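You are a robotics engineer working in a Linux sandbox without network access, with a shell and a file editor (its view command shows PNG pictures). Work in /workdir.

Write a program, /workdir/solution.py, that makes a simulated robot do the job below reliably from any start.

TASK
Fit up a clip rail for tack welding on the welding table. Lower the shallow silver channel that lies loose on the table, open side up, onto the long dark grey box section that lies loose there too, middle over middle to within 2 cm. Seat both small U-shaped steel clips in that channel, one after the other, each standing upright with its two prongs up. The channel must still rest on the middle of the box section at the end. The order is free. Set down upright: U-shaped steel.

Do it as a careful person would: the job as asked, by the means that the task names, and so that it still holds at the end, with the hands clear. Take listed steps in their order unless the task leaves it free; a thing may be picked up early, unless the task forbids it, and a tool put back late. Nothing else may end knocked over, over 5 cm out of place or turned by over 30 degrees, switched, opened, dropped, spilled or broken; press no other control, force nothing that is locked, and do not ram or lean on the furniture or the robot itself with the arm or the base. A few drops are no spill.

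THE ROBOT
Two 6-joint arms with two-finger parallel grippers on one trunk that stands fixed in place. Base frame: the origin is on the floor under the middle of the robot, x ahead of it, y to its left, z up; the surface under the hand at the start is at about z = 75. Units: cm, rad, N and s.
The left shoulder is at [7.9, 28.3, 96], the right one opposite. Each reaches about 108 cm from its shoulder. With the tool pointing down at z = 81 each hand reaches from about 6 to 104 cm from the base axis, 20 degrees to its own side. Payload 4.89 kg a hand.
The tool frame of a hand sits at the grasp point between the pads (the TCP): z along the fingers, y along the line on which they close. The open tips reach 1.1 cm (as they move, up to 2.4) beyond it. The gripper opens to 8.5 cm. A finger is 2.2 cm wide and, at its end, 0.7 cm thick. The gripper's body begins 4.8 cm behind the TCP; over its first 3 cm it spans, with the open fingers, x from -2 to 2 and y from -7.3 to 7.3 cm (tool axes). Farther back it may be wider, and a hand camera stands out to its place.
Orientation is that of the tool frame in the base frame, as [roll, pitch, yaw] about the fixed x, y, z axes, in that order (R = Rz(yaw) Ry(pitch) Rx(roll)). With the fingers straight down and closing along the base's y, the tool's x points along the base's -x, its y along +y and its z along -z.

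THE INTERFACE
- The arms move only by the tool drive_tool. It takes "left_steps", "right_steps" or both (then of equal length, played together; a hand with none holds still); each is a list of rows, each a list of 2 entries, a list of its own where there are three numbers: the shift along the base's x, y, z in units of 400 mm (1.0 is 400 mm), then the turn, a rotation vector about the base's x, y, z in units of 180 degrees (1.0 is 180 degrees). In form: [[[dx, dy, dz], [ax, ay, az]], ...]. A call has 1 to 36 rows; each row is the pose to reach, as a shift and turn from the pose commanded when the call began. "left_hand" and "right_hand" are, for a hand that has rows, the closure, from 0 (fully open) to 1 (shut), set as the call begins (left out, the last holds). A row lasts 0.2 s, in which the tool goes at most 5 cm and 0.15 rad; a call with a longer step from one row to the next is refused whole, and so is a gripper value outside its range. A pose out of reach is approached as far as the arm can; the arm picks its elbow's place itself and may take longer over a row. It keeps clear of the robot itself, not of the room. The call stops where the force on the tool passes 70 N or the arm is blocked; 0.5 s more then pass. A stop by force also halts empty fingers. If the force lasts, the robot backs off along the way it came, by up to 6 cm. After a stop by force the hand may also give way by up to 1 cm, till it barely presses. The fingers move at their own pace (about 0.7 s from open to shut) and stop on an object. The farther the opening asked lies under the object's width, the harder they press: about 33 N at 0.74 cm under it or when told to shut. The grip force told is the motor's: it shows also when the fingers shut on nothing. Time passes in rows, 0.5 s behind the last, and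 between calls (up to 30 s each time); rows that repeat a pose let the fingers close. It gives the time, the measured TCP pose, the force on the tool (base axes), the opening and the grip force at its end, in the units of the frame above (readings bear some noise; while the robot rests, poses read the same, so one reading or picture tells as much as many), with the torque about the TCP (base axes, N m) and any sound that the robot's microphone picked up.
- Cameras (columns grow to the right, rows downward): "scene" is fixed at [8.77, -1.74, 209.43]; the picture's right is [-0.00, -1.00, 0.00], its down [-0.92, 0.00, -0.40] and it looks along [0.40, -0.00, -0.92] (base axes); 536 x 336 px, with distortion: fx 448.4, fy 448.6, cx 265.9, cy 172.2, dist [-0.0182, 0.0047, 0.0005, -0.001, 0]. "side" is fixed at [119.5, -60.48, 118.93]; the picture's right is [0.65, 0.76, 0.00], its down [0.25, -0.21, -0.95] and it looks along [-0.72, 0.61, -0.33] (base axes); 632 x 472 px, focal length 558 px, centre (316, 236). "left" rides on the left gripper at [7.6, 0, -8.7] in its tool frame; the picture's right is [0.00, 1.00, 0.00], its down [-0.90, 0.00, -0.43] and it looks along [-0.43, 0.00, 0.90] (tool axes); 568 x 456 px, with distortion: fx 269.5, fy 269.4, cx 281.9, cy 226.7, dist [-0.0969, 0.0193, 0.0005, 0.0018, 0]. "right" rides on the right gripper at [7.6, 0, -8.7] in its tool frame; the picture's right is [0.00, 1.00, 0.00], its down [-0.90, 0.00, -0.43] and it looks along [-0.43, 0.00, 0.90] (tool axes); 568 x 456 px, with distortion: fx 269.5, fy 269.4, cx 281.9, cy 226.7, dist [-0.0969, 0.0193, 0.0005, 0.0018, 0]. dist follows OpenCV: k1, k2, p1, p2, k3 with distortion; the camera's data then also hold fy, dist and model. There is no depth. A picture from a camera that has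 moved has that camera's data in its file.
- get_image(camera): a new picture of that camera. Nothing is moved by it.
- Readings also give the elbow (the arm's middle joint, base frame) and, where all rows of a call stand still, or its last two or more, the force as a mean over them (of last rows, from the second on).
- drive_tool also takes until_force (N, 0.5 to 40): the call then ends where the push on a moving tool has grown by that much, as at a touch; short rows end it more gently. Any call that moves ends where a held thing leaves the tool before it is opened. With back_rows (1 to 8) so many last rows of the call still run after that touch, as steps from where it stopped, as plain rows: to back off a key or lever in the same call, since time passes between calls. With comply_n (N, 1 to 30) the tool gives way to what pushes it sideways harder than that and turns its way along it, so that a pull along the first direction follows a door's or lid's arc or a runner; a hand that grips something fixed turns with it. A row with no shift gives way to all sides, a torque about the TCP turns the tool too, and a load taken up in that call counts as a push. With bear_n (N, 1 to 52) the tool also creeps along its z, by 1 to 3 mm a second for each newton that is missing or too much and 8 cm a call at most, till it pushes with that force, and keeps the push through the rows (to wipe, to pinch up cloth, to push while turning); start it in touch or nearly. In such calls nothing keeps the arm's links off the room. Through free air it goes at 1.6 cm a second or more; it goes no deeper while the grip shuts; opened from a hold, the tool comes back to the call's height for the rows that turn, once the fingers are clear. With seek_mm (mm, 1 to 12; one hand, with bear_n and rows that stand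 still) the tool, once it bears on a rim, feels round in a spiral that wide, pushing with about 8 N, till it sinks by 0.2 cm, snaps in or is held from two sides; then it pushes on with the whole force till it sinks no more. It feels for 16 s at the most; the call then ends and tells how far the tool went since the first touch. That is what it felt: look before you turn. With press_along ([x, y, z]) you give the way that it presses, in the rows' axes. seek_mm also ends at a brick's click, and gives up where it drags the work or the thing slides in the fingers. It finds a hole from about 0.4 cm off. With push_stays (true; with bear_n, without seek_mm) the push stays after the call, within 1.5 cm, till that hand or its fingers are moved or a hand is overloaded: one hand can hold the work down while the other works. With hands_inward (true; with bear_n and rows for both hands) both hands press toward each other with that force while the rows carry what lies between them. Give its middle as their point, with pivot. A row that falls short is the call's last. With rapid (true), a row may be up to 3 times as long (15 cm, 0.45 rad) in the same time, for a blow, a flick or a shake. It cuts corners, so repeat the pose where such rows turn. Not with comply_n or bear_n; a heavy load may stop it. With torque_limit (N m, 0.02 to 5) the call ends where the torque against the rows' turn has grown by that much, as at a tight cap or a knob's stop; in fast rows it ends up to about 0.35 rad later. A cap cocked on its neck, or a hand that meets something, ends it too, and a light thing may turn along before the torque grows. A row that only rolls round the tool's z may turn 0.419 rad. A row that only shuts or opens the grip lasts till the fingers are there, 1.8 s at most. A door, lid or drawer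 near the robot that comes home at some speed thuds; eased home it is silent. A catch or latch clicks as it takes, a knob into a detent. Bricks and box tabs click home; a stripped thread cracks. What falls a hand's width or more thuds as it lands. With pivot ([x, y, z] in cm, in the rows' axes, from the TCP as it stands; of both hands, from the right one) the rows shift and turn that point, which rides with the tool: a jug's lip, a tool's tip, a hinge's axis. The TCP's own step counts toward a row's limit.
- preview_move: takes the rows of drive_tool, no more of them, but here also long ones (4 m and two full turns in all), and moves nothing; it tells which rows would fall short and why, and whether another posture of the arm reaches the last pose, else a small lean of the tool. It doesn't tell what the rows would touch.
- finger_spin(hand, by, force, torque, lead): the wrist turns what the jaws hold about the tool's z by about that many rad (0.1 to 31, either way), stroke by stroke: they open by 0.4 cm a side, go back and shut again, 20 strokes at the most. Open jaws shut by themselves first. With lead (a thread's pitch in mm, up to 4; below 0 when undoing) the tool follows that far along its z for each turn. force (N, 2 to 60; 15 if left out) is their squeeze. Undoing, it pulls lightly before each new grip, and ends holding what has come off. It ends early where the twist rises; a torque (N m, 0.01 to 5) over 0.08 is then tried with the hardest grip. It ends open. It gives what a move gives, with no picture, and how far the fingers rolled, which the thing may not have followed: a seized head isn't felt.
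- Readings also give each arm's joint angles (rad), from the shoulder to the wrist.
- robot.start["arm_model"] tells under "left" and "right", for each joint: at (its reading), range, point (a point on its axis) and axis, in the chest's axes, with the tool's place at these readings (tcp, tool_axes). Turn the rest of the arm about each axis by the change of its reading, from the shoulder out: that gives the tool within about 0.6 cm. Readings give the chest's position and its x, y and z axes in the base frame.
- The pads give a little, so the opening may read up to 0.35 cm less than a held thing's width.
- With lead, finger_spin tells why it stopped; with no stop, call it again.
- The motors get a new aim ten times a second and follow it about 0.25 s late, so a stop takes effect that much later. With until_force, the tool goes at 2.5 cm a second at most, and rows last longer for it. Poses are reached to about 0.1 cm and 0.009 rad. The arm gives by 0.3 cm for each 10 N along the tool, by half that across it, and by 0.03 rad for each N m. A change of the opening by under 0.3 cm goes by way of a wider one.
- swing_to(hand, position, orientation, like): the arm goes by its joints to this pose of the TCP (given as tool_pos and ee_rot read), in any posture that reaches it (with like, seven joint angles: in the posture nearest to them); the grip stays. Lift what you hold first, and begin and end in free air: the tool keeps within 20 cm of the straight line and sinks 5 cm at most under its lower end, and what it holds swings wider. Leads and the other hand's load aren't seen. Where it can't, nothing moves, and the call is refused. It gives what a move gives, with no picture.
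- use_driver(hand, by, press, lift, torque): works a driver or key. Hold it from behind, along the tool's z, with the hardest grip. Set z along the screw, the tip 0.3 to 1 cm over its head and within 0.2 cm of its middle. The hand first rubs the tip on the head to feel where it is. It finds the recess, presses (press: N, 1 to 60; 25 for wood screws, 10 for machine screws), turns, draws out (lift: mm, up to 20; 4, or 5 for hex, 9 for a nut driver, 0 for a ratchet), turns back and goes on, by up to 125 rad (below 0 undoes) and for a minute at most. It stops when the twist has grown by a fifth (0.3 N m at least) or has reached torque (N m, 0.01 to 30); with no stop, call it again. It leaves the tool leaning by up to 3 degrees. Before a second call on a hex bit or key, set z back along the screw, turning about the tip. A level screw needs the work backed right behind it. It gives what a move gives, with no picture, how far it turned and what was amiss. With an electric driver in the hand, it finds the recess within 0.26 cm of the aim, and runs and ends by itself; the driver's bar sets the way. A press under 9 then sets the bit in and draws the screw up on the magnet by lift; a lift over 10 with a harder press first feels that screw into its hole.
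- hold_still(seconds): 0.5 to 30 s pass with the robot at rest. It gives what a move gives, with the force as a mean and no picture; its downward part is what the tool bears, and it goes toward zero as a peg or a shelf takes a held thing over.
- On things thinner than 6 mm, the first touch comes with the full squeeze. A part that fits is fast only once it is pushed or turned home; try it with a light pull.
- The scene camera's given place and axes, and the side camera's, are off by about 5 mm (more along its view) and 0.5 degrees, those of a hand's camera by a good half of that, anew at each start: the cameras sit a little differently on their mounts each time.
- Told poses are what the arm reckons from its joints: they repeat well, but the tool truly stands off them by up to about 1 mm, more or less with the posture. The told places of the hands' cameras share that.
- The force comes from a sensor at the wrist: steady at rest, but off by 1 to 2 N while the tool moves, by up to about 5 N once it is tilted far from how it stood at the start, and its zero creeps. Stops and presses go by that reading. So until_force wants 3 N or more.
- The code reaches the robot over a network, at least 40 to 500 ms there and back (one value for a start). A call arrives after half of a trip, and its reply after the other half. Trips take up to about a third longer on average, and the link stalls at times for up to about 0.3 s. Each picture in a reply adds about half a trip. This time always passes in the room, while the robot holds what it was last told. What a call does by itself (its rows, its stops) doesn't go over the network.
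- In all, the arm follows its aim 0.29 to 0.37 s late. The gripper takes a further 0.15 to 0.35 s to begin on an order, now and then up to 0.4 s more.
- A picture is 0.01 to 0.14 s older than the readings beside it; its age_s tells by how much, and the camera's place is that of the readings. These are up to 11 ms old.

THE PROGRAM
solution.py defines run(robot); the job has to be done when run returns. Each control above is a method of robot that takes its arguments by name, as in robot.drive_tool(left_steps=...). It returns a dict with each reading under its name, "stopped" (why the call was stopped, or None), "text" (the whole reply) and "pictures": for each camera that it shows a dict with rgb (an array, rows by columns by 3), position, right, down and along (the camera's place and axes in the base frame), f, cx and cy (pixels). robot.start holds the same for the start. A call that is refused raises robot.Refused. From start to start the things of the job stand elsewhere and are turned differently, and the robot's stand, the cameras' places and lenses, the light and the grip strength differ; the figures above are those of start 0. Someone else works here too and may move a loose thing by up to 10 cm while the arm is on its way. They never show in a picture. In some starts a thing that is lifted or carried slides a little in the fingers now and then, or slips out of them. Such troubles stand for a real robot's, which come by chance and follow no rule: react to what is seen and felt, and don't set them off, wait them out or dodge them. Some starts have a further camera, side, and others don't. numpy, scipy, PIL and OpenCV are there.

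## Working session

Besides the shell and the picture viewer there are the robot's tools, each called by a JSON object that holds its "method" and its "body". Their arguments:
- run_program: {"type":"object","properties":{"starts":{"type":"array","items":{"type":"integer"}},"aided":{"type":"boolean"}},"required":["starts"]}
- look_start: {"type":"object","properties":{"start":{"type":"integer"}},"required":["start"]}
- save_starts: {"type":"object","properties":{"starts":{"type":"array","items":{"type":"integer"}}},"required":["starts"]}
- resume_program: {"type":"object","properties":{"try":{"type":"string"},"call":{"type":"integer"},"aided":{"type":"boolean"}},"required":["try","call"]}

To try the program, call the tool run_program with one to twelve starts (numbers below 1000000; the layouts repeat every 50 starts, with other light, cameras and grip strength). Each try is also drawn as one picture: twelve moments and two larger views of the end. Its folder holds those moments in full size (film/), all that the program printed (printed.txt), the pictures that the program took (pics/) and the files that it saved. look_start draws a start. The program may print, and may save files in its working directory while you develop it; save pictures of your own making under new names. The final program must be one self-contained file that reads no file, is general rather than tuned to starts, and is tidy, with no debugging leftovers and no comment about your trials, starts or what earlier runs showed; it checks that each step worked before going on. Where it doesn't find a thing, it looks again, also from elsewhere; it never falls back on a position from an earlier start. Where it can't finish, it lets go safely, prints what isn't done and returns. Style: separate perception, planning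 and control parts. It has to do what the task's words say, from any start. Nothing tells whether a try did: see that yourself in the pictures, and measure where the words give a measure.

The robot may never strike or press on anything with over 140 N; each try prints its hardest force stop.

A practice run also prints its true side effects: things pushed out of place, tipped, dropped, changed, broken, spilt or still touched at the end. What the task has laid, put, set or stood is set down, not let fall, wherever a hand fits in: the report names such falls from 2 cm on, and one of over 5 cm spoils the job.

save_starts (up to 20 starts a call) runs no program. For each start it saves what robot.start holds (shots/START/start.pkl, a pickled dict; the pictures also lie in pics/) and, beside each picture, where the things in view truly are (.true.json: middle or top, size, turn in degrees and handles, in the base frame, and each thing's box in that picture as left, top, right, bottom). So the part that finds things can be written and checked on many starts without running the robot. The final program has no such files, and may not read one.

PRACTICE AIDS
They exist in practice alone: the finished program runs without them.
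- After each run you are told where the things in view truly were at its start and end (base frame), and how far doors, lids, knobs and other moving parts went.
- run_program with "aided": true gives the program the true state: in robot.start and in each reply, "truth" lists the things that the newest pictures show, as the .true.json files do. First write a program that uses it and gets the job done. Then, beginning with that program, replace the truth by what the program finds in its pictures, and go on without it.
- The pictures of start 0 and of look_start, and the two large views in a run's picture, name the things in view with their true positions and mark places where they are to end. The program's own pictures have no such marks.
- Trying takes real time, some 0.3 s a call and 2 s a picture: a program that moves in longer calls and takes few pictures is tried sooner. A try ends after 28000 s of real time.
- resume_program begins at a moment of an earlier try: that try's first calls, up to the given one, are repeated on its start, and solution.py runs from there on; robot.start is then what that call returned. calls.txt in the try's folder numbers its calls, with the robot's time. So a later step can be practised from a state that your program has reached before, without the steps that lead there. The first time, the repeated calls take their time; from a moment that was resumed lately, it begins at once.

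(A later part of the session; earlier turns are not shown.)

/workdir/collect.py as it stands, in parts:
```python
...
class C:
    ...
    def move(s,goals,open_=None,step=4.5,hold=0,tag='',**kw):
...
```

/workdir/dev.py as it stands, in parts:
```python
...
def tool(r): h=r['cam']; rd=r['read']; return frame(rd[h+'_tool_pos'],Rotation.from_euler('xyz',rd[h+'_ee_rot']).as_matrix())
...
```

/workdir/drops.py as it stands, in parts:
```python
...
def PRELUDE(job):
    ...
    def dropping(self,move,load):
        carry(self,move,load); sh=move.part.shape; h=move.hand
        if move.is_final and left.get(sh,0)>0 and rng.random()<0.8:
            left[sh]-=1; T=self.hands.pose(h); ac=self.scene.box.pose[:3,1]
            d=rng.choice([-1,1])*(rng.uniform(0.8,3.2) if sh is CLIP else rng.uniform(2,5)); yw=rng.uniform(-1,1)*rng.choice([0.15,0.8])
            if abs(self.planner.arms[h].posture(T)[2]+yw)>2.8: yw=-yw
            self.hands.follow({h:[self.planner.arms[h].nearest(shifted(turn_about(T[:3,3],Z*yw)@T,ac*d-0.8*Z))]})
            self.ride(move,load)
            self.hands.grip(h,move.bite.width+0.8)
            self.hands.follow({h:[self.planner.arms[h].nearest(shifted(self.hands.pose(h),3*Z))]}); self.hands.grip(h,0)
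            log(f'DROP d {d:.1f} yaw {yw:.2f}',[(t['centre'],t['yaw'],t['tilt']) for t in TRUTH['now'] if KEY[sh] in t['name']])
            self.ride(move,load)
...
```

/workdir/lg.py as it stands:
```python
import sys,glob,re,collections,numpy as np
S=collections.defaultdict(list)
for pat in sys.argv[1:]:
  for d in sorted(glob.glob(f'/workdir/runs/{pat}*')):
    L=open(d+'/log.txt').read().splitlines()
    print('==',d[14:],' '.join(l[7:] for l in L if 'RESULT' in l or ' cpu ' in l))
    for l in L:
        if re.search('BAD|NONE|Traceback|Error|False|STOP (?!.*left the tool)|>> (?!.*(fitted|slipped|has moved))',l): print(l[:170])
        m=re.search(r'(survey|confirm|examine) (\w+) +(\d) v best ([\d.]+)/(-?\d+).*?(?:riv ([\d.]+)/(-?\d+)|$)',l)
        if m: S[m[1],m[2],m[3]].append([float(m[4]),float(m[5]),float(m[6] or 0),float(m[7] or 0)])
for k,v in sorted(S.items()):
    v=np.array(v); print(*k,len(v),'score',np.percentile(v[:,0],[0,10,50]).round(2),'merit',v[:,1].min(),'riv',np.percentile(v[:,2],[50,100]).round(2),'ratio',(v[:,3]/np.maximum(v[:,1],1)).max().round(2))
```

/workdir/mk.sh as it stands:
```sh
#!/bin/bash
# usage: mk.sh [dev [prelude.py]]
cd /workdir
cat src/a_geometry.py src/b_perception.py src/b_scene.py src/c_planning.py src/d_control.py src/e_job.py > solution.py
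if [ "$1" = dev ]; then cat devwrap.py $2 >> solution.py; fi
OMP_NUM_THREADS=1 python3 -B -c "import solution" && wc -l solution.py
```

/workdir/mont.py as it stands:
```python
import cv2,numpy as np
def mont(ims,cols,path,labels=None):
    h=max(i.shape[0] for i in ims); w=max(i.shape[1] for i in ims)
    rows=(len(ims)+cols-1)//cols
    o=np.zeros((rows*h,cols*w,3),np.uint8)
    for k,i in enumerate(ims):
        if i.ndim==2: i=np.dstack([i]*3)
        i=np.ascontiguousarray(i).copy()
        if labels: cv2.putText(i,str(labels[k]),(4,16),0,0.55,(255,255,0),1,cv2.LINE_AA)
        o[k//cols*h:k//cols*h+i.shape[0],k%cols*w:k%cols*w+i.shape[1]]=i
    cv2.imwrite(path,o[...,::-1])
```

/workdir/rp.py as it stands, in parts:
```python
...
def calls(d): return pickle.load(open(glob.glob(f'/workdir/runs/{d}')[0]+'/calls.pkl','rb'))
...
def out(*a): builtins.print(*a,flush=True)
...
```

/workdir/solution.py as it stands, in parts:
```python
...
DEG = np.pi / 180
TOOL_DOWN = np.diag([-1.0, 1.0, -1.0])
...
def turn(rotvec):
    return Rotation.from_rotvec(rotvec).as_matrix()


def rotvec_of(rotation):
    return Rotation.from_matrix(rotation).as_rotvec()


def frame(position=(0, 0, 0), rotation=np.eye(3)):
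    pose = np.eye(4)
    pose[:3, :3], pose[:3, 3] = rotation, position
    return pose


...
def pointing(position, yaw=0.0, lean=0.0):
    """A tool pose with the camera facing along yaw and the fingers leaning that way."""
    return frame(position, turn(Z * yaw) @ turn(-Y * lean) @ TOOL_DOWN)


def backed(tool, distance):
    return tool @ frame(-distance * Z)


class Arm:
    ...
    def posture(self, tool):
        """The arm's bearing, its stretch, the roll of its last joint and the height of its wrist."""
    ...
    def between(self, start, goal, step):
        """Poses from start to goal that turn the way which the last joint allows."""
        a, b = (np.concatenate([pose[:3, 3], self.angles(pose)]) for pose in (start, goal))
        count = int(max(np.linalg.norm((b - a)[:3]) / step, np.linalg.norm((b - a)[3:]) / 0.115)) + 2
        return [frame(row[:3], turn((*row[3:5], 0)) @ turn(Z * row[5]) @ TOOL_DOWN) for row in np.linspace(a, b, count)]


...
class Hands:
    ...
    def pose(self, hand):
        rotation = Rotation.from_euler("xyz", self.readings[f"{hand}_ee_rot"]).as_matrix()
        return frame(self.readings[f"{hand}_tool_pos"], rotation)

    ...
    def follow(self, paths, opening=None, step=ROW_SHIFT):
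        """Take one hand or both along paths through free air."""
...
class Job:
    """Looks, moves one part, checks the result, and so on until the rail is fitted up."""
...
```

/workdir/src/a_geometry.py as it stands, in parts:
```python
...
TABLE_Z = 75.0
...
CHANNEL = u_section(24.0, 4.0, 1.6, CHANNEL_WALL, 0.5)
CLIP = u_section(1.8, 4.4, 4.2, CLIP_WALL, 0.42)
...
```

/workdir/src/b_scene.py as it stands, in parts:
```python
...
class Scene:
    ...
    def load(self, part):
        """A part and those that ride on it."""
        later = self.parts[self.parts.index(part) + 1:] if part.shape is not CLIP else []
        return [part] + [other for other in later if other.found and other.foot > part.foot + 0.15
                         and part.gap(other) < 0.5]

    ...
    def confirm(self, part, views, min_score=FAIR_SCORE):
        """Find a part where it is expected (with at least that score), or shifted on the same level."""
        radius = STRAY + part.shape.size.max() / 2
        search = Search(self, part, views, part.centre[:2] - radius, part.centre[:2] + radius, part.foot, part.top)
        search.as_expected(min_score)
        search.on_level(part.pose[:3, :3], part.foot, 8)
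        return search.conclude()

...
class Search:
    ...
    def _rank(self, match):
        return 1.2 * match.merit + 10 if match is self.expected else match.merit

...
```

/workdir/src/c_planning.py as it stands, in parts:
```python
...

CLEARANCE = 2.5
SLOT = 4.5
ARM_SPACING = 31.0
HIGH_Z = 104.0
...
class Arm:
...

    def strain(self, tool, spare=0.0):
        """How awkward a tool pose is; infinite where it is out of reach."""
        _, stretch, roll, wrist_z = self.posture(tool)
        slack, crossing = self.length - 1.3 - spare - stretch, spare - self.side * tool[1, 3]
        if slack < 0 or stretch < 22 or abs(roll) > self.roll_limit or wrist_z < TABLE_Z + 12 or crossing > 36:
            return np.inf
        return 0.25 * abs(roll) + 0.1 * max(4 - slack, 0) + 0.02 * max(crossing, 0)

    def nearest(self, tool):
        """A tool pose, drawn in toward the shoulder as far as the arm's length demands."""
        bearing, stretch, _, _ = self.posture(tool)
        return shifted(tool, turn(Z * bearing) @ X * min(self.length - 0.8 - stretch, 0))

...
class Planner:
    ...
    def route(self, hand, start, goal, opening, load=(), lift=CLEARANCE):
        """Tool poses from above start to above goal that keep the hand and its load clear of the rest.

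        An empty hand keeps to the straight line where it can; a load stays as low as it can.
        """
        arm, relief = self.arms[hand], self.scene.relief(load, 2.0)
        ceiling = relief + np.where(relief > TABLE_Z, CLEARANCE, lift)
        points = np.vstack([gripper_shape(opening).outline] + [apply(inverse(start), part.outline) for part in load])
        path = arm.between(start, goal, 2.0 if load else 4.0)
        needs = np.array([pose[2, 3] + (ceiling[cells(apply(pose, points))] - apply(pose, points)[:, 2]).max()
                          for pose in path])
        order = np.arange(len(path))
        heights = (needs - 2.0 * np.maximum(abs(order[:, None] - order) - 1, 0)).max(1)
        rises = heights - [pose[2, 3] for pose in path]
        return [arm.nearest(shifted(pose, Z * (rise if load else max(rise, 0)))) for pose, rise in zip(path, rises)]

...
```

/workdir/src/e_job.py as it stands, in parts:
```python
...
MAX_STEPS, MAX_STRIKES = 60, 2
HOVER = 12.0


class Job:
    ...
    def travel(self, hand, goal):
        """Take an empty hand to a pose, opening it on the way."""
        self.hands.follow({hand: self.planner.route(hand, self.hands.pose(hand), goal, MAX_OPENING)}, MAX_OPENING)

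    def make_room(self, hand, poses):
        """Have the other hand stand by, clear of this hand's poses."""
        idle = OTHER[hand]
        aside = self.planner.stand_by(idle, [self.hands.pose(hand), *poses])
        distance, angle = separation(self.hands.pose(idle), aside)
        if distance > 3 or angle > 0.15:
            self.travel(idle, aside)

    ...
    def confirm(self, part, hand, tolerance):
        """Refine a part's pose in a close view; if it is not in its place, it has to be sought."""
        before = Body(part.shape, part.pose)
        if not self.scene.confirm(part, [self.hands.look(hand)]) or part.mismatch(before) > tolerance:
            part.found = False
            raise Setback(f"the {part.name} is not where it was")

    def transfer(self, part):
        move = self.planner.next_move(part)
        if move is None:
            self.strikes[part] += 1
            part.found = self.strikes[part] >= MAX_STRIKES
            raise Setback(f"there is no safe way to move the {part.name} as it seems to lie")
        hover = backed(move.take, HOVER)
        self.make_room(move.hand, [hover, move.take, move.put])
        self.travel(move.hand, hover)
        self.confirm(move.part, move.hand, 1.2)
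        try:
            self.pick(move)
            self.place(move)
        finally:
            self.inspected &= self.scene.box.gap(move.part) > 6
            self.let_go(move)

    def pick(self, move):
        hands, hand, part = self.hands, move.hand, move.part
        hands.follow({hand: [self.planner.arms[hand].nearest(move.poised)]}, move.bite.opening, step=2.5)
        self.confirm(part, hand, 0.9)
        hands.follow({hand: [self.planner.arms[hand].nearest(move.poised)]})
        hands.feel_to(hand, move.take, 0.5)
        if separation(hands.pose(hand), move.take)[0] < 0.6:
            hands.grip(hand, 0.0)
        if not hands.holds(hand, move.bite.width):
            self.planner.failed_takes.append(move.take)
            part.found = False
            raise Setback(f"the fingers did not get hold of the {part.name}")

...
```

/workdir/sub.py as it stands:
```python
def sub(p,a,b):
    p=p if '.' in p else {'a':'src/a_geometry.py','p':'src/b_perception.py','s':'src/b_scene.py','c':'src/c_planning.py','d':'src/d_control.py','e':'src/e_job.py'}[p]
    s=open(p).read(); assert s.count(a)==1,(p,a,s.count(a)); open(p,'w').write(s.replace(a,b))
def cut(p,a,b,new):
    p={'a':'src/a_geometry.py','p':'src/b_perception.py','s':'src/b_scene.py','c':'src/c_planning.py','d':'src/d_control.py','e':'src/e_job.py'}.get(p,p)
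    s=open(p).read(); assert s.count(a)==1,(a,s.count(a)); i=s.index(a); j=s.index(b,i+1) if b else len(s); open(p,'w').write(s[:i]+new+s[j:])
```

{"method": "run_program", "body": {"starts": [2,5,6,7,8,10], "aided": true}}

```text
start 2: the program ran to its end; ended at 493 s after 250 calls; force stops 0; side effects: none; picture: runs/010_start2/film.png
truly, at the start (base frame, cm): 240 mm steel channel middle [103.0, 10.9, 75.8], turned -90.0 degrees; 300 mm box section offcut middle [74.6, 19.7, 77.0], turned -89.0 degrees; u-shaped spacer middle [67.0, 20.0, 77.1], turned -139.0 degrees; u-shaped spacer middle [79.0, -9.8, 77.1], turned -70.0 degrees
truly, at the end (base frame, cm): 240 mm steel channel middle [74.6, 19.1, 79.8], turned -89.0 degrees; 300 mm box section offcut middle [74.6, 19.7, 77.0], turned -89.0 degrees; u-shaped spacer middle [74.4, 23.5, 81.4], turned -178.0 degrees; u-shaped spacer middle [75.0, 14.6, 81.4], turned 2.0 degrees; locking pliers middle [97.0, 30.7, 75.8], turned 167.0 degrees; locking pliers lever middle [99.0, 30.9, 75.8], turned to 0.0 degrees (shut 0.0, open 30.0)
truly, parts that move: locking pliers lever turns from 0 (shut) to 30 (open) degrees: 0 at the start, 0 to 0 on the way, 0 at the end; locking pliers lever turns from 0 (shut) to 30 (open) degrees: 0 at the start, 0 to 0 on the way, 0 at the end; locking pliers lever turns from 0 (shut) to 30 (open) degrees: 0 at the start, 0 to 0 on the way, 0 at the end; locking pliers lever turns from 0 (shut) to 30 (open) degrees: 0 at the start, 0 to 0 on the way, 0 at the end

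start 5: the program ran to its end; ended at 248 s after 136 calls; force stops 0; side effects: none; picture: runs/010_start5/film.png
truly, at the start (base frame, cm): 240 mm steel channel middle [98.8, -24.2, 75.8], turned -90.0 degrees; 300 mm box section offcut middle [59.5, 5.7, 77.0], turned -116.0 degrees; u-shaped spacer middle [71.5, 13.4, 77.1], turned 100.0 degrees; u-shaped spacer middle [56.1, -13.4, 77.1], turned 14.0 degrees; locking pliers middle [92.0, 25.7, 75.8], turned 167.0 degrees; locking pliers lever middle [94.0, 25.9, 75.8], turned to 0.0 degrees (shut 0.0, open 30.0); tube handle middle [78.3, -48.6, 76.4], turned -148.0 degrees
truly, at the end (base frame, cm): 240 mm steel channel middle [59.5, 5.6, 79.8], turned -116.0 degrees; 300 mm box section offcut middle [59.5, 5.7, 77.0], turned -116.0 degrees; u-shaped spacer middle [61.7, 9.3, 81.4], turned 162.0 degrees; u-shaped spacer middle [57.6, 1.4, 81.4], turned -26.0 degrees; tube handle middle [78.3, -48.6, 76.4], turned -148.0 degrees
truly, parts that move: locking pliers lever turns from 0 (shut) to 30 (open) degrees: 0 at the start, 0 to 0 on the way, 0 at the end; locking pliers lever turns from 0 (shut) to 30 (open) degrees: 0 at the start, 0 to 0 on the way, 0 at the end; locking pliers lever turns from 0 (shut) to 30 (open) degrees: 0 at the start, 0 to 0 on the way, 0 at the end

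start 6: the program ran to its end; ended at 404 s after 196 calls; force stops 0; side effects: clip tipped; clip tipped; cell offcut tipped; picture: runs/010_start6/film.png
truly, at the start (base frame, cm): 240 mm steel channel middle [89.7, 5.5, 75.8], turned -90.0 degrees; 300 mm box section offcut middle [76.9, -4.5, 77.0], turned -65.0 degrees; u-shaped spacer middle [52.9, 14.8, 77.1], turned 165.0 degrees; u-shaped spacer middle [61.8, -29.4, 77.1], turned -72.0 degrees; tube handle middle [83.3, -43.6, 76.4], turned -148.0 degrees; locking pliers middle [97.0, 30.7, 75.8], turned 167.0 degrees; locking pliers lever middle [99.0, 30.9, 75.8], turned to 0.0 degrees (shut 0.0, open 30.0); tube tote handle middle [87.6, 68.1, 80.9], turned to 0.0 degrees (shut 0.0, open 95.0)
truly, at the end (base frame, cm): 240 mm steel channel middle [80.6, -1.9, 77.0], turned -62.0 degrees; 300 mm box section offcut middle [76.9, -4.5, 77.0], turned -65.0 degrees; u-shaped spacer middle [80.4, 3.3, 76.1], turned 28.0 degrees; u-shaped spacer middle [71.9, -6.3, 77.2], turned 25.0 degrees; locking pliers middle [97.0, 30.7, 75.8], turned 167.0 degrees; locking pliers lever middle [99.0, 30.9, 75.8], turned to 0.0 degrees (shut 0.0, open 30.0)
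truly, parts that move: locking pliers lever turns from 0 (shut) to 30 (open) degrees: 0 at the start, 0 to 0 on the way, 0 at the end; tube tote handle turns from 0 (shut) to 95 (open) degrees: 0 at the start, 0 to 0 on the way, 0 at the end; locking pliers lever turns from 0 (shut) to 30 (open) degrees: 0 at the start, 0 to 0 on the way, 0 at the end; locking pliers lever turns from 0 (shut) to 30 (open) degrees: 0 at the start, 0 to 0 on the way, 0 at the end; locking pliers lever turns from 0 (shut) to 30 (open) degrees: 0 at the start, 0 to 0 on the way, 0 at the end

start 7: the program ran to its end; ended at 419 s after 188 calls; force stops 0; side effects: none; picture: runs/010_start7/film.png
truly, at the start (base frame, cm): 240 mm steel channel middle [85.3, 9.6, 75.8], turned -90.0 degrees; 300 mm box section offcut middle [49.2, 2.8, 77.0], turned -73.0 degrees; u-shaped spacer middle [72.3, 11.0, 77.1], turned -125.0 degrees; u-shaped spacer middle [58.7, 1.9, 77.1], turned 8.0 degrees; tube tote handle middle [82.6, 68.1, 80.9], turned to 0.0 degrees (shut 0.0, open 95.0); locking pliers middle [92.0, 30.7, 75.8], turned 167.0 degrees; locking pliers lever middle [94.0, 30.9, 75.8], turned to 0.0 degrees (shut 0.0, open 30.0); tube handle middle [78.3, -43.6, 76.4], turned -148.0 degrees; locking pliers middle [99.5, 56.8, 75.8], turned 180.0 degrees
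truly, at the end (base frame, cm): 240 mm steel channel middle [49.6, 2.5, 79.8], turned -73.0 degrees; 300 mm box section offcut middle [49.2, 2.8, 77.0], turned -73.0 degrees; u-shaped spacer middle [48.2, 6.8, 81.4], turned -163.0 degrees; u-shaped spacer middle [51.3, -1.8, 81.4], turned 17.0 degrees; tube handle middle [78.3, -43.6, 76.4], turned -148.0 degrees
truly, parts that move: tube tote handle turns from 0 (shut) to 95 (open) degrees: 0 at the start, 0 to 0 on the way, 0 at the end; locking pliers lever turns from 0 (shut) to 30 (open) degrees: 0 at the start, 0 to 0 on the way, 0 at the end; locking pliers lever turns from 0 (shut) to 30 (open) degrees: 0 at the start, 0 to 0 on the way, 0 at the end; locking pliers lever turns from 0 (shut) to 30 (open) degrees: 0 at the start, 0 to 0 on the way, 0 at the end; locking pliers lever turns from 0 (shut) to 30 (open) degrees: 0 at the start, 0 to 0 on the way, 0 at the end; locking pliers lever turns from 0 (shut) to 30 (open) degrees: 0 at the start, 0 to 0 on the way, 0 at the end

start 8: the program ran to its end; ended at 209 s after 123 calls; force stops 0; side effects: clip tipped; clip was dropped, not set down; picture: runs/010_start8/film.png
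truly, at the start (base frame, cm): 240 mm steel channel middle [83.1, -19.8, 75.8], turned -90.0 degrees; 300 mm box section offcut middle [48.7, -7.2, 77.0], turned -57.0 degrees; u-shaped spacer middle [48.9, 19.6, 77.1], turned 123.0 degrees; u-shaped spacer middle [50.9, -44.1, 77.1], turned 113.0 degrees; tube handle middle [78.4, -48.5, 76.4], turned -148.0 degrees
truly, at the end (base frame, cm): 240 mm steel channel middle [48.6, -7.1, 79.8], turned -57.0 degrees; 300 mm box section offcut middle [48.7, -7.2, 77.0], turned -57.0 degrees; u-shaped spacer middle [41.7, -7.9, 75.9], turned 46.0 degrees; u-shaped spacer middle [50.9, -44.1, 77.1], turned 113.0 degrees; tube tote handle middle [82.6, 63.2, 80.9], turned to 0.0 degrees (shut 0.0, open 95.0); locking pliers middle [91.9, 25.7, 75.8], turned 167.0 degrees; locking pliers lever middle [94.0, 26.0, 75.8], turned to 0.0 degrees (shut 0.0, open 30.0); locking pliers middle [99.5, 51.8, 75.8], turned -180.0 degrees; locking pliers lever middle [101.4, 52.5, 75.8], turned to 0.0 degrees (shut 0.0, open 30.0); bent tube middle [97.2, 71.7, 84.1], turned -119.0 degrees
truly, parts that move: locking pliers lever turns from 0 (shut) to 30 (open) degrees: 0 at the start, 0 to 0 on the way, 0 at the end; locking pliers lever turns from 0 (shut) to 30 (open) degrees: 0 at the start, 0 to 0 on the way, 0 at the end; locking pliers lever turns from 0 (shut) to 30 (open) degrees: 0 at the start, 0 to 0 on the way, 0 at the end; tube tote handle turns from 0 (shut) to 95 (open) degrees: 0 at the start, 0 to 0 on the way, 0 at the end; locking pliers lever turns from 0 (shut) to 30 (open) degrees: 0 at the start, 0 to 0 on the way, 0 at the end

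start 10: the program ran to its end; ended at 366 s after 161 calls; force stops 0; side effects: none; picture: runs/010_start10/film.png
truly, at the start (base frame, cm): 240 mm steel channel middle [76.7, -11.8, 75.8], turned -90.0 degrees; 300 mm box section offcut middle [63.1, -10.7, 77.0], turned 98.0 degrees; u-shaped spacer middle [55.2, 10.5, 77.1], turned -101.0 degrees; u-shaped spacer middle [55.3, 3.8, 77.1], turned 4.0 degrees; tube handle middle [78.3, -43.6, 76.4], turned -148.0 degrees; locking pliers middle [92.0, 30.7, 75.8], turned 167.0 degrees; locking pliers lever middle [94.0, 30.9, 75.8], turned to 0.0 degrees (shut 0.0, open 30.0)
truly, at the end (base frame, cm): 240 mm steel channel middle [63.1, -10.8, 79.8], turned -82.0 degrees; 300 mm box section offcut middle [63.1, -10.7, 77.0], turned 98.0 degrees; u-shaped spacer middle [62.3, -6.6, 81.4], turned -172.0 degrees; u-shaped spacer middle [63.7, -15.3, 81.4], turned 8.0 degrees; locking pliers middle [92.0, 30.7, 75.8], turned 167.0 degrees; locking pliers lever middle [94.0, 30.9, 75.8], turned to 0.0 degrees (shut 0.0, open 30.0); tube handle middle [78.3, -43.6, 76.4], turned -148.0 degrees
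truly, parts that move: locking pliers lever turns from 0 (shut) to 30 (open) degrees: 0 at the start, 0 to 0 on the way, 0 at the end; locking pliers lever turns from 0 (shut) to 30 (open) degrees: 0 at the start, 0 to 0 on the way, 0 at the end; tube tote handle turns from 0 (shut) to 95 (open) degrees: 0 at the start, 0 to 0 on the way, 0 at the end; locking pliers lever turns from 0 (shut) to 30 (open) degrees: 0 at the start, 0 to 0 on the way, 0 at the end
```

```bash
cd /workdir; python3 lg.py 010
```

```text
== 010_start10 RESULT OK [-0.1  0.   2.8] [-4.3 -0.2  1.6] 0 [ 4.5 -0.   1.6] 0 cpu 47 rss 482
  32.7 >> Looking again: the channel is not where it was.
 215.3   20 confirm clip 1 v best 0.45/120 exp riv 0.26/44 err [ 0.11  0.09 -0.63] yaw 2 tilt 48/51 BAD
== 010_start2 RESULT OK [ 0.6 -0.   2.8] [-4.4 -0.1  1.6] 0 [4.5 0.3 1.6] 0 cpu 97 rss 484
 228.5   22 confirm clip 1 v best 0.24/66 exp riv -0.00/-11 err [ 0.   -0.18 -0.62] yaw -8 tilt 90/90 BAD
 352.1   33 confirm clip 1 v best 0.26/33 exp riv 0.18/12 err [-0.12  0.05 -0.69] yaw -0 tilt 62/65 BAD
 354.1   34 confirm clip 1 v best 0.26/42 exp riv 0.14/-6 err [-0.08  0.06 -0.63] yaw 0 tilt 62/65 BAD
== 010_start5 RESULT OK [0.1 0.  2.8] [-4.3  0.4  1.6] 0 [4.6 0.1 1.6] 0 cpu 40 rss 483
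== 010_start6 RESULT FAIL [-0.8  4.5  0. ] [-4.7  2.3 -0.9] 95 [-0.2 -9.7  0.2] 90 cpu 80 rss 482
 201.3   16 confirm clip 1 v NONE (exp 0.02/-88)  err [ 0.2  -7.24  0.61] yaw -79 tilt 90/90 BAD
 203.4 >> Looking again: the clip is not where it was.
 352.7   33 confirm chan 2 v NONE (exp 0.06/-222) riv 0.14/-21 err [-0.48  4.45  2.8 ] yaw -3 tilt 0/90 BAD
 387.4 >> Looking again: there is no safe way to move the channel as it seems to lie.
 403.2 >> Looking again: there is no safe way to move the channel as it seems to lie.
 403.2 >> Not done: the channel does not rest on the middle of the box section; a clip is not seated in the channel; a clip is not seated in the channel.
== 010_start7 RESULT OK [0.4 0.3 2.8] [-4.5 -0.1  1.6] 0 [4.6 0.4 1.6] 0 cpu 70 rss 482
  39.4   3 confirm box  2 v best 0.44/155 (exp 0.33/61) riv 0.24/76 err [-0.28 -0.84  0.  ] yaw -1 tilt 0/0 BAD
  43.5   4 confirm box  2 v best 0.56/178 (exp 0.34/72) riv 0.24/78 err [12.44 -1.87  0.  ] yaw -1 tilt 0/0 BAD
 141.0   12 confirm clip 1 v best 0.30/44 exp riv 0.21/23 err [ 0.02 -0.09 -0.69] yaw -4 tilt 55/58 BAD
 143.6   13 confirm clip 1 v NONE (exp 0.18/17) riv 0.19/16 err [ 0.02 -0.09 -0.69] yaw -4 tilt 55/58 BAD
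 146.0 >> Looking again: the clip is not where it was.
 199.3   18 confirm clip 1 v NONE (exp 0.20/15) riv 0.22/24 err [-0.12 -0.05 -0.5 ] yaw -2 tilt 55/58
 199.3 >> Looking again: the clip is not where it was.
 222.9   21 confirm clip 1 v best 0.23/29 exp riv 0.15/-0 err [ 0.03 -0.17 -0.69] yaw -2 tilt 55/58 BAD
== 010_start8 RESULT FAIL [-0.1 -0.   2.8] [-3.1 -6.2 -3.9] 90 [ 32.3 -18.2  -2.7] 0 cpu 25 rss 483
  27.7 >> Looking again: the channel is not where it was.
 145.0 >> Looking again: the right hand fell short of its pose.
 146.2 >> Looking again: the right hand fell short of its pose.
 147.5 >> Looking again: the right hand fell short of its pose.
 148.7 >> Looking again: the right hand fell short of its pose.
 149.9 >> Looking again: the right hand fell short of its pose.
 151.2 >> Looking again: the right hand fell short of its pose.
 152.4 >> Looking again: the right hand fell short of its pose.
 153.6 >> Looking again: the right hand fell short of its pose.
 154.8 >> Looking again: the right hand fell short of its pose.
 156.0 >> Looking again: the right hand fell short of its pose.
 157.2 >> Looking again: the right hand fell short of its pose.
 158.5 >> Looking again: the right hand fell short of its pose.
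 159.7 >> Looking again: the right hand fell short of its pose.
 160.9 >> Looking again: the right hand fell short of its pose.
 162.1 >> Looking again: the right hand fell short of its pose.
 163.4 >> Looking again: the right hand fell short of its pose.
 164.6 >> Looking again: the right hand fell short of its pose.
 165.8 >> Looking again: the right hand fell short of its pose.
 167.0 >> Looking again: the right hand fell short of its pose.
 168.3 >> Looking again: the right hand fell short of its pose.
 169.5 >> Looking again: the right hand fell short of its pose.
 170.7 >> Looking again: the right hand fell short of its pose.
 172.0 >> Looking again: the right hand fell short of its pose.
 173.2 >> Looking again: the right hand fell short of its pose.
 174.4 >> Looking again: the right hand fell short of its pose.
 175.7 >> Looking again: the right hand fell short of its pose.
 176.9 >> Looking again: the right hand fell short of its pose.
 178.1 >> Looking again: the right hand fell short of its pose.
 179.3 >> Looking again: the right hand fell short of its pose.
 180.6 >> Looking again: the right hand fell short of its pose.
 181.8 >> Looking again: the right hand fell short of its pose.
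 183.1 >> Looking again: the right hand fell short of its pose.
 184.3 >> Looking again: the right hand fell short of its pose.
 185.5 >> Looking again: the right hand fell short of its pose.
 186.8 >> Looking again: the right hand fell short of its pose.
 188.2 >> Looking again: the right hand fell short of its pose.
 189.4 >> Looking again: the right hand fell short of its pose.
 190.6 >> Looking again: the right hand fell short of its pose.
 191.8 >> Looking again: the right hand fell short of its pose.
 193.1 >> Looking again: the right hand fell short of its pose.
 194.3 >> Looking again: the right hand fell short of its pose.
 195.5 >> Looking again: the right hand fell short of its pose.
 196.7 >> Looking again: the right hand fell short of its pose.
 197.9 >> Looking again: the right hand fell short of its pose.
 199.2 >> Looking again: the right hand fell short of its pose.
 200.4 >> Looking again: the right hand fell short of its pose.
 201.6 >> Looking again: the right hand fell short of its pose.
 202.9 >> Looking again: the right hand fell short of its pose.
 204.1 >> Looking again: the right hand fell short of its pose.
 205.3 >> Looking again: the right hand fell short of its pose.
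 206.6 >> Looking again: the right hand fell short of its pose.
 207.8 >> Looking again: the right hand fell short of its pose.
 209.0 >> Looking again: the right hand fell short of its pose.
 209.0 >> Not done: a clip is not seated in the channel; a clip is not seated in the channel.
confirm box 2 9 score [0.34 0.35 0.44] merit 67.0 riv [0.24 0.37] ratio 1.18
confirm chan 1 22 score [0.3  0.37 0.46] merit 370.0 riv [0.39 0.45] ratio 0.99
confirm chan 2 8 score [0.3  0.32 0.4 ] merit 134.0 riv [0.3  0.44] ratio 0.89
confirm clip 1 60 score [0.23 0.26 0.34] merit 29.0 riv [0.14 0.44] ratio 1.16
examine box 3 19 score [0.29 0.32 0.39] merit 284.0 riv [0.2  0.35] ratio 0.6
examine chan 3 25 score [0.38 0.39 0.42] merit 783.0 riv [0.36 0.48] ratio 0.79
examine clip 3 42 score [0.25 0.28 0.34] merit 117.0 riv [0.22 0.44] ratio 0.89
survey box 6 6 score [0.3  0.34 0.4 ] merit 406.0 riv [0.32 0.43] ratio 0.71
survey chan 6 6 score [0.39 0.39 0.41] merit 519.0 riv [0.31 0.37] ratio 0.77
survey clip 6 12 score [0.31 0.35 0.39] merit 114.0 riv [0.27 0.42] ratio 0.98
```

```bash
cd /workdir && sed -i "s/    for l in L:/    for i,l in enumerate(L):\n        if i and l[7:]==L[i-1][7:]: continue/; s/|has moved/|not where it was/" lg.py && grep -v -e "fell short" runs/010_start8/log.txt | tail -7 | head -4 | cut -c1-190; echo; grep -v -e "examine box" -e "examine chan" -e survey runs/010_start6/log.txt | sed -n '7,$p' | cut -c1-175
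```

```text
 204.1 MOVE clip right final w 4.4 cost 1.6 from [42.  -7.8 75.9] to [46.3 -3.3 81.4] up [0. 0. 1.] ang [ 25. -38.  33.] [-25.  38.  33.] 0.1s
 205.3 MOVE clip right final w 4.4 cost 1.6 from [42.  -7.8 75.9] to [46.3 -3.3 81.4] up [0. 0. 1.] ang [ 25. -38.  33.] [-25.  38.  33.] 0.1s
 206.6 MOVE clip right final w 4.4 cost 1.6 from [42.  -7.8 75.9] to [46.3 -3.3 81.4] up [0. 0. 1.] ang [ 25. -38.  33.] [-25.  38.  33.] 0.1s
 207.8 MOVE clip right final w 4.4 cost 1.6 from [42.  -7.8 75.9] to [46.3 -3.3 81.4] up [0. 0. 1.] ang [ 25. -38.  33.] [-25.  38.  33.] 0.1s

  54.7 MOVE clip left final w 4.4 cost 0.0 from [52.8 14.8 77.1] to [74.8 -0.1 81.4] up [ 0. -0.  1.] ang [  0.  -0. -14.] [-0. -0. 25.] 0.1s
  65.5   6 confirm clip 1 v best 0.37/86 exp riv 0.14/-6 err [-0.04  0.04  0.  ] yaw -1 tilt 0/0
  67.7   7 confirm clip 1 v best 0.32/102 exp riv 0.14/-9 err [-0.09  0.03  0.  ] yaw 0 tilt 0/0
  73.9   picked 4.4 30.1
  84.7 DROP d -1.9 yaw -0.14 [([75.9, 0.2, 81.2], -155.0, 55), ([61.8, -29.4, 77.1], -72.0, 0)]
  88.0 >> Looking again: the clip slipped out of the fingers.
  99.3   8 examine clip 3 v best 0.28/182 (exp 0.01/-218) riv 0.22/99 err [ 0.09 -0.07 -0.1 ] yaw -1 tilt 54/55
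  99.3 MOVE clip right final w 4.4 cost 2.7 from [75.7  0.2 81.2] to [74.8 -0.1 81.4] up [ 0. -0.  1.] ang [-2. -1. 27.] [ 23. -49.  25.] 0.1s
 111.4   9 confirm clip 1 v best 0.35/99 exp riv 0.19/16 err [-0.01 -0.02  0.03] yaw -3 tilt 54/55
 113.6   10 confirm clip 1 v best 0.26/86 exp riv 0.12/-15 err [-0.01 -0.03  0.03] yaw -4 tilt 54/55
 119.3   picked 4.4 29.9
 129.2 DROP d -2.8 yaw 0.01 [([80.7, 1.8, 75.9], -144.0, 90), ([61.8, -29.4, 77.1], -72.0, 0)]
 132.6 >> Looking again: the clip slipped out of the fingers.
 145.1   11 examine clip 3 v best 0.32/155 (exp 0.01/-220) riv 0.10/-54 err [-0.   -0.1  -0.28] yaw -22 tilt 90/90
 145.1 MOVE clip left final w 4.4 cost 1.6 from [80.4  1.7 75.9] to [74.8 -0.1 81.4] up [ 0. -0.  1.] ang [-22.  20.  47.] [ 25. -54.  25.] 0.0s
 154.5   12 confirm clip 1 v best 0.29/67 exp riv 0.12/-16 err [-0.   -0.   -0.16] yaw -24 tilt 90/90
 156.7   13 confirm clip 1 v best 0.26/77 exp riv 0.14/-6 err [-0.    0.   -0.06] yaw -25 tilt 90/90
 162.4   picked 4.4 29.6
 174.2 DROP d -2.8 yaw -0.05 [([80.5, 0.5, 75.9], -125.0, 90), ([61.8, -29.4, 77.1], -72.0, 0)]
 177.5 >> Looking again: the clip slipped out of the fingers.
 187.4   14 examine clip 3 v best 0.32/130 (exp 0.02/-202) riv 0.12/-32 err [ 0.2  -0.12 -0.21] yaw -62 tilt 90/90
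 187.4 MOVE clip left final w 4.4 cost 1.6 from [80.3  0.4 76.1] to [74.8 -0.1 81.4] up [ 0. -0.  1.] ang [-20.  22.  42.] [ 25. -54.  25.] 0.0s
 199.0   15 confirm clip 1 v best 0.29/68 exp riv 0.09/-27 err [ 0.2   0.05 -0.11] yaw -63 tilt 90/90
 201.3   16 confirm clip 1 v NONE (exp 0.02/-88)  err [ 0.2  -7.24  0.61] yaw -79 tilt 90/90 BAD
 203.4 >> Looking again: the clip is not where it was.
 213.1   17 examine clip 3 v best 0.28/145 (exp 0.01/-120) riv 0.12/-30 err [ 0.   -0.05  0.09] yaw 60 tilt 90/90
 232.2   20 examine clip 3 v best 0.37/196 exp riv 0.16/7 err [ 0.   -0.03  0.04] yaw 64 tilt 90/90
 232.2 MOVE clip right spot w 4.4 cost 0.0 from [84.7 -5.4 75.9] to [ 70.  -14.   75.9] up [ 1.  0. -0.] ang [-0. -0. 38.] [-0. -0. 38.] 0.2s
 244.9   21 confirm clip 1 v best 0.36/104 exp riv 0.14/-4 err [-0.   -0.    0.05] yaw 64 tilt 90/90
 247.1   22 confirm clip 1 v best 0.30/120 exp riv 0.16/3 err [ 0.   -0.02  0.02] yaw 64 tilt 90/90
 252.6   picked 4.4 29.6
 265.3   set_down True dz 0.35 err [ 0.  0. -0.] yaw -72 tilt 90/90
 276.6 MOVE clip left final w 4.4 cost 1.6 from [ 70.  -14.   75.9] to [74.8 -0.1 81.4] up [ 0. -0.  1.] ang [-18.  24.  38.] [ 25. -54.  25.] 0.0s
 289.3   25 confirm clip 1 v best 0.36/101 exp riv 0.15/-1 err [ 0.    0.02 -0.22] yaw -71 tilt 90/90
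 291.5   26 confirm clip 1 v best 0.27/84 exp riv 0.13/-16 err [-0.    0.03 -0.01] yaw -71 tilt 90/90
 297.1   picked 4.4 29.2
 303.7   27 confirm chan 2 v best 0.48/937 exp riv 0.44/778 err [ 0.4  -0.21  0.  ] yaw -1 tilt 0/0
 311.8   set_down True dz -0.05 err [ 0.01  0.03 -0.  ] yaw -0 tilt 0/0
 330.1   30 examine clip 3 v best 0.40/342 exp riv 0.30/208 err [ 0.07 -0.02 -0.  ] yaw 0 tilt 0/0
 330.1 MOVE clip right final w 4.4 cost 0.0 from [ 61.8 -29.4  77.1] to [78.7 -8.3 81.4] up [ 0. -0.  1.] ang [  0.  -0. -71.] [-0. -0. 25.] 0.1s
 336.9   31 confirm clip 1 v best 0.37/92 exp riv 0.10/-23 err [-0.18 -0.02  0.  ] yaw 2 tilt 0/0
 339.2   32 confirm clip 1 v best 0.28/82 exp riv 0.10/-33 err [-0.17 -0.06  0.  ] yaw 2 tilt 0/0
 345.6   picked 4.4 29.4
 352.7   33 confirm chan 2 v NONE (exp 0.06/-222) riv 0.14/-21 err [-0.48  4.45  2.8 ] yaw -3 tilt 0/90 BAD
 356.5 STOP stopped in row 5 (right hand): the held thing left the tool; the commanded pose is now the measured one
 359.7 >> Looking again: the clip slipped out of the fingers.
 387.4   35 examine clip 3 v best 0.39/294 (exp 0.02/-213) riv 0.29/162 err [-0.05 -0.    0.02] yaw -2 tilt 90/90
 387.4 >> Looking again: there is no safe way to move the channel as it seems to lie.
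 403.2 >> Looking again: there is no safe way to move the channel as it seems to lie.
 403.2 >> Not done: the channel does not rest on the middle of the box section; a clip is not seated in the channel; a clip is not seated in the channel.
 403.2 RESULT FAIL [-0.8  4.5  0. ] [-4.7  2.3 -0.9] 95 [-0.2 -9.7  0.2] 90
 403.2 cpu 80 rss 482
```

```bash
cd /workdir && export OMP_NUM_THREADS=1 && python3 - <<'EOF'
from rp import *
C=calls('010_start6')
for i in (15,16,30,32,33):
    out(i,C[i]['t'],[(t['centre'],t['yaw'],t['tilt']) for t in C[i]['truth'] if 'channel' in t['name'] or 'spacer' in t['name'] or 'box sec' in t['name']])
c=C[33]
for pic,cam,masks in c['views']: out('tool',masks[0][1][:3,3].round(1))
EOF
awk '$2>338 && $2<360' runs/010_start6/calls.txt; ls runs/010_start6/film; python3 rp.py 010_start6:33
```

```text
15 199.0 [([76.8, -4.2, 79.8], -65.0, 0), ([76.9, -4.5, 77.0], -65.0, 0), ([80.5, 0.5, 75.9], -125.0, 90), ([61.8, -29.4, 77.1], -72.0, 0)]
16 201.3 [([76.8, -4.2, 79.8], -65.0, 0), ([76.9, -4.5, 77.0], -65.0, 0), ([84.7, -5.5, 75.9], -109.0, 90), ([61.8, -29.4, 77.1], -72.0, 0)]
30 330.1 [([76.8, -4.2, 79.8], -65.0, 0), ([76.9, -4.5, 77.0], -65.0, 0), ([75.0, 0.4, 81.4], -156.0, 0), ([61.8, -29.4, 77.1], -72.0, 0)]
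32 339.2 [([76.8, -4.2, 79.8], -65.0, 0), ([76.9, -4.5, 77.0], -65.0, 0), ([75.0, 0.4, 81.4], -156.0, 0), ([61.8, -29.4, 77.1], -72.0, 0)]
33 352.7 [([80.6, -1.9, 77.0], -62.0, 90), ([76.9, -4.5, 77.0], -65.0, 0), ([80.4, 3.3, 76.1], 28.0, 95), ([78.2, -8.5, 82.5], 25.0, 0)]
tool [ 75.1  26.5 104. ]
tool [78.7 -8.3 85.7]
164 339.2 s drive_tool
165 339.4 s get_image
166 340.8 s drive_tool
167 343.4 s drive_tool
168 345.6 s drive_tool
169 347.0 s drive_tool
170 351.1 s drive_tool
171 352.7 s drive_tool
172 352.9 s get_image
173 353.1 s get_image
174 354.9 s drive_tool
175 356.5 s drive_tool
176 358.1 s drive_tool
177 359.7 s drive_tool
00_0s.png
01_29s.png
02_48s.png
03_74s.png
04_93s.png
05_121s.png
06_145s.png
07_184s.png
08_223s.png
09_289s.png
10_341s.png
11_404s.png
 352.7   0 confirm chan 2 v NONE (exp 0.06/-222) riv 0.14/-21 err [-0.48  4.45  2.8 ] yaw -3 tilt 0/90 BAD
```

View /workdir/v/rp.png

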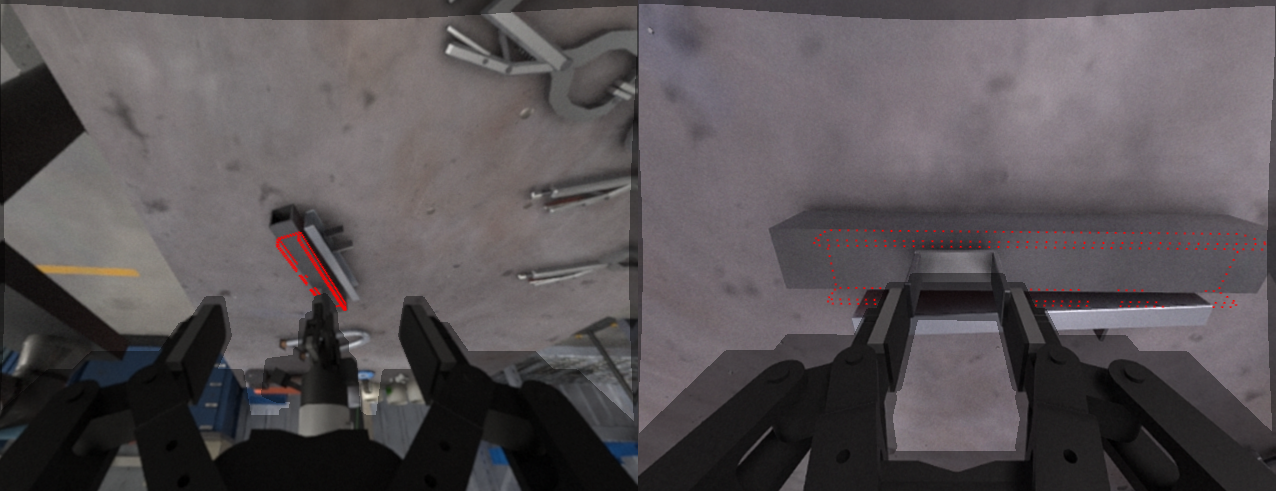

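```bash
cd /workdir && export OMP_NUM_THREADS=1 && ./mk.sh && cat >> solution.py <<'EOF'

def run(robot):
    j=Job(robot); h='right'; arm=j.planner.arms[h]; L=[]
    j.hands.follow({'left':[pointing((50,50,104))],h:[pointing((55,-15,100))]})
    def prev(T):
        s=j.hands.pose(h); path=arm.between(s,T,8)[::2]+[T]
        r=robot.preview_move(right_steps=[[((p[:3,3]-s[:3,3])/40).tolist(),(rotvec_of(p[:3,:3]@s[:3,:3].T)/np.pi).tolist()] for p in path])
        return r
    T=frame((42,-7.8,77.5),turn((25*DEG,-38*DEG,0))@turn(Z*33*DEG)@TOOL_DOWN)
    r=prev(backed(T,12)); L.append(str({k:v for k,v in r.items() if k!='truth'})[:900]); L.append(str(np.round(arm.posture(backed(T,12)),2)))
    L.append(prev(pointing((60,-15,95)))['text'][:200])
    for y in (-45,-25,-8,10,28):
      for lean in (0,20,45):
        o=[]
        for x in (20,25,30,35,40,45,50):
            T=pointing((x,y,84),0,lean*DEG); t=prev(T)['text']
            o.append(f'{x}:{arm.posture(T)[1]:.0f}'+('X' if 'short' in t and 'no row' not in t.lower() else ''))
        L.append(f'y{y} lean{lean} '+' '.join(o))
    open('log.txt','w').write('\n'.join(L)+'\n')
EOF
```

```text
1410 solution.py
```

{"method": "run_program", "body": {"starts": [8], "aided": true}}

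```text
start 8: the program ran to its end; ended at 22 s after 108 calls; force stops 0; side effects: none; picture: runs/011_start8/film.png
truly, at the start (base frame, cm): 240 mm steel channel middle [83.1, -19.8, 75.8], turned -90.0 degrees; 300 mm box section offcut middle [48.7, -7.2, 77.0], turned -57.0 degrees; u-shaped spacer middle [48.9, 19.6, 77.1], turned 123.0 degrees; u-shaped spacer middle [50.9, -44.1, 77.1], turned 113.0 degrees; tube handle middle [78.4, -48.5, 76.4], turned -148.0 degrees
truly, at the end (base frame, cm): 240 mm steel channel middle [83.1, -19.8, 75.8], turned -90.0 degrees; 300 mm box section offcut middle [48.7, -7.2, 77.0], turned -57.0 degrees; u-shaped spacer middle [48.9, 19.6, 77.1], turned 123.0 degrees; u-shaped spacer middle [50.9, -44.1, 77.1], turned 113.0 degrees; tube tote handle middle [82.6, 63.2, 80.9], turned to 0.0 degrees (shut 0.0, open 95.0)
truly, parts that move: tube tote handle turns from 0 (shut) to 95 (open) degrees: 0 at the start, 0 to 0 on the way, 0 at the end
```

```bash
cd /workdir && cat runs/011_start8/log.txt; grep -n -m1 -B4 "fell short" runs/010_start8/log.txt | cut -c1-170; awk '$2>128 && $2<148' runs/010_start8/calls.txt
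```

```text
{'stopped': None, 'text': "right hand would fall short: row 6 (row 6: the arm would meet the robot's body; short by 1.3 cm and 0.052 rad; no clear posture reaches the last pose from here; it does with the tool turned by [-0.157, -0.105, -0.192] rad about the base axes)", 'right hand would fall short': "row 6 (row 6: the arm would meet the robot's body; short by 1.3 cm and 0.052 rad; no clear posture reaches the last pose from here; it does with the tool turned by [-0.157, -0.105, -0.192] rad about the base axes)", 'pictures': {}}
[ 0.37 13.62  0.14 95.83]
every row is in reach
y-45 lean0 20:13X 25:13X 30:16 35:20 40:25 45:29 50:34
y-45 lean20 20:15X 25:15X 30:9X 35:11X 40:15 45:20 50:25
y-45 lean45 20:13X 25:13X 30:12X 35:11X 40:2X 45:9X 50:16
y-25 lean0 20:14X 25:17 30:20 35:24 40:28 45:33 50:37
y-25 lean20 20:8X 25:9X 30:12X 35:16 40:20 45:24 50:29
y-25 lean45 20:3X 25:3X 30:5X 35:9X 40:13X 45:17 50:22
y-8 lean0 20:27 25:29 30:32 35:35 40:38 45:42 50:46
y-8 lean20 20:24 25:25 30:27 35:29 40:32 45:35 50:39
y-8 lean45 20:22 25:22 30:23 35:25 40:27 45:30 50:34
y10 lean0 20:44 25:45 30:47 35:50 40:52 45:55 50:58
y10 lean20 20:42 25:42 30:44 35:45 40:47 45:50 50:53
y10 lean45 20:41 25:41 30:41 35:43 40:44 45:46 50:49
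y28 lean0 20:61X 25:62X 30:64X 35:66 40:68 45:70 50:73
y28 lean20 20:60X 25:60X 30:61X 35:63 40:64 45:66 50:68
y28 lean45 20:59X 25:59X 30:59X 35:60X 40:62X 45:63 50:65
22- 111.2 DROP d 2.6 yaw 0.46 [([41.7, -7.9, 75.9], 46.0, 90), ([50.9, -44.1, 77.1], 113.0, 0)]
23- 114.5 >> Looking again: the clip slipped out of the fingers.
24- 132.3   11 examine clip 3 v best 0.32/221 (exp 0.01/-234) riv 0.20/43 err [-0.    0.05 -0.3 ] yaw 76 tilt 90/90
25- 132.3 MOVE clip right final w 4.4 cost 1.6 from [42.  -7.8 75.9] to [46.3 -3.3 81.4] up [0. 0. 1.] ang [ 25. -38.  33.] [-25.  38.  33.] 0.1s
26: 145.0 >> Looking again: the right hand fell short of its pose.
66 129.1 s drive_tool
67 129.2 s get_image
68 132.3 s drive_tool
69 132.5 s get_image
70 141.9 s drive_tool
71 145.0 s drive_tool
72 146.2 s drive_tool
73 147.5 s drive_tool
```

```bash
cd /workdir && export OMP_NUM_THREADS=1 && python3 - <<'EOF'
from sub import *
cut('c',"    def strain(","    def nearest(",'''    def strain(self, tool, spare=0.0):
        """How awkward a tool pose is; infinite where it or the way in to it is out of reach."""
        bearing, stretch, roll, wrist_z = self.posture(tool)
        slack, crossing = self.length - 1.3 - spare - stretch, spare - self.side * tool[1, 3]
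        folded = stretch - HOVER * max(tool[0, 2] * np.cos(bearing) + tool[1, 2] * np.sin(bearing), 0) < 20
        across_body = crossing > 36 or self.side * bearing < -50 * DEG
        if slack < 0 or folded or across_body or abs(roll) > self.roll_limit or wrist_z < TABLE_Z + 12:
            return np.inf
        return 0.25 * abs(roll) + 0.1 * max(4 - slack, 0) + 0.02 * max(crossing, 0)

''')
sub('c',"CLEARANCE = 2.5\n","CLEARANCE = 2.5\nHOVER = 12.0\n")
sub('e',"HOVER = 12.0\n","")
sub('c','''        ceiling = relief + np.where(relief > TABLE_Z, CLEARANCE, lift)
''','''        sag = load[0].shape.size[2] - 0.2 if load else 0.0
        ceiling = relief + np.where(relief > TABLE_Z, max(CLEARANCE, sag), lift)
''')
sub('c',"a load stays as low as it can.","a load stays low, yet clears\n        what is in the way even if it sags to the finger tips.")
sub('s',"1.2 * match.merit + 10 if","1.2 * match.merit + 5 * match.shape.size[0] if")
sub('e','''        self.make_room(move.hand, [hover, move.take, move.put])
        self.travel(move.hand, hover)
        self.confirm(move.part, move.hand, 1.2)
''','''        self.planner.failed_takes.append(move.take)  # until the grip proves good
        self.make_room(move.hand, [hover, move.take, move.put])
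        self.travel(move.hand, hover)
        self.confirm(move.part, move.hand, 1.2)
''')
sub('e','''            self.pick(move)
''','''            self.pick(move)
            self.planner.failed_takes.pop()
''')
sub('e','''            self.planner.failed_takes.append(move.take)
            part.found = False
''','''            part.found = False
''')
EOF
(cat drops.py | sed 's/rng.uniform(2,5))/rng.uniform(2,4.2))/; s/rng.uniform(-1,1)\*rng.choice(\[0.15,0.8\])/rng.choice([-1,1])*rng.choice([0.05,0.3,0.6,0.9])/; s/rng.random()<0.8/True/'; cat <<'EOF'
DROPS={CHANNEL:4}
_tr=Job.transfer
def _only(s,p):
    if p.shape is CLIP: s.strikes[p]=9
    else: _tr(s,p)
Job.transfer=_only
EOF
) > /tmp/p.py; cp /tmp/p.py chdrops.py; ./mk.sh dev /tmp/p.py
```

```text
1522 solution.py
```

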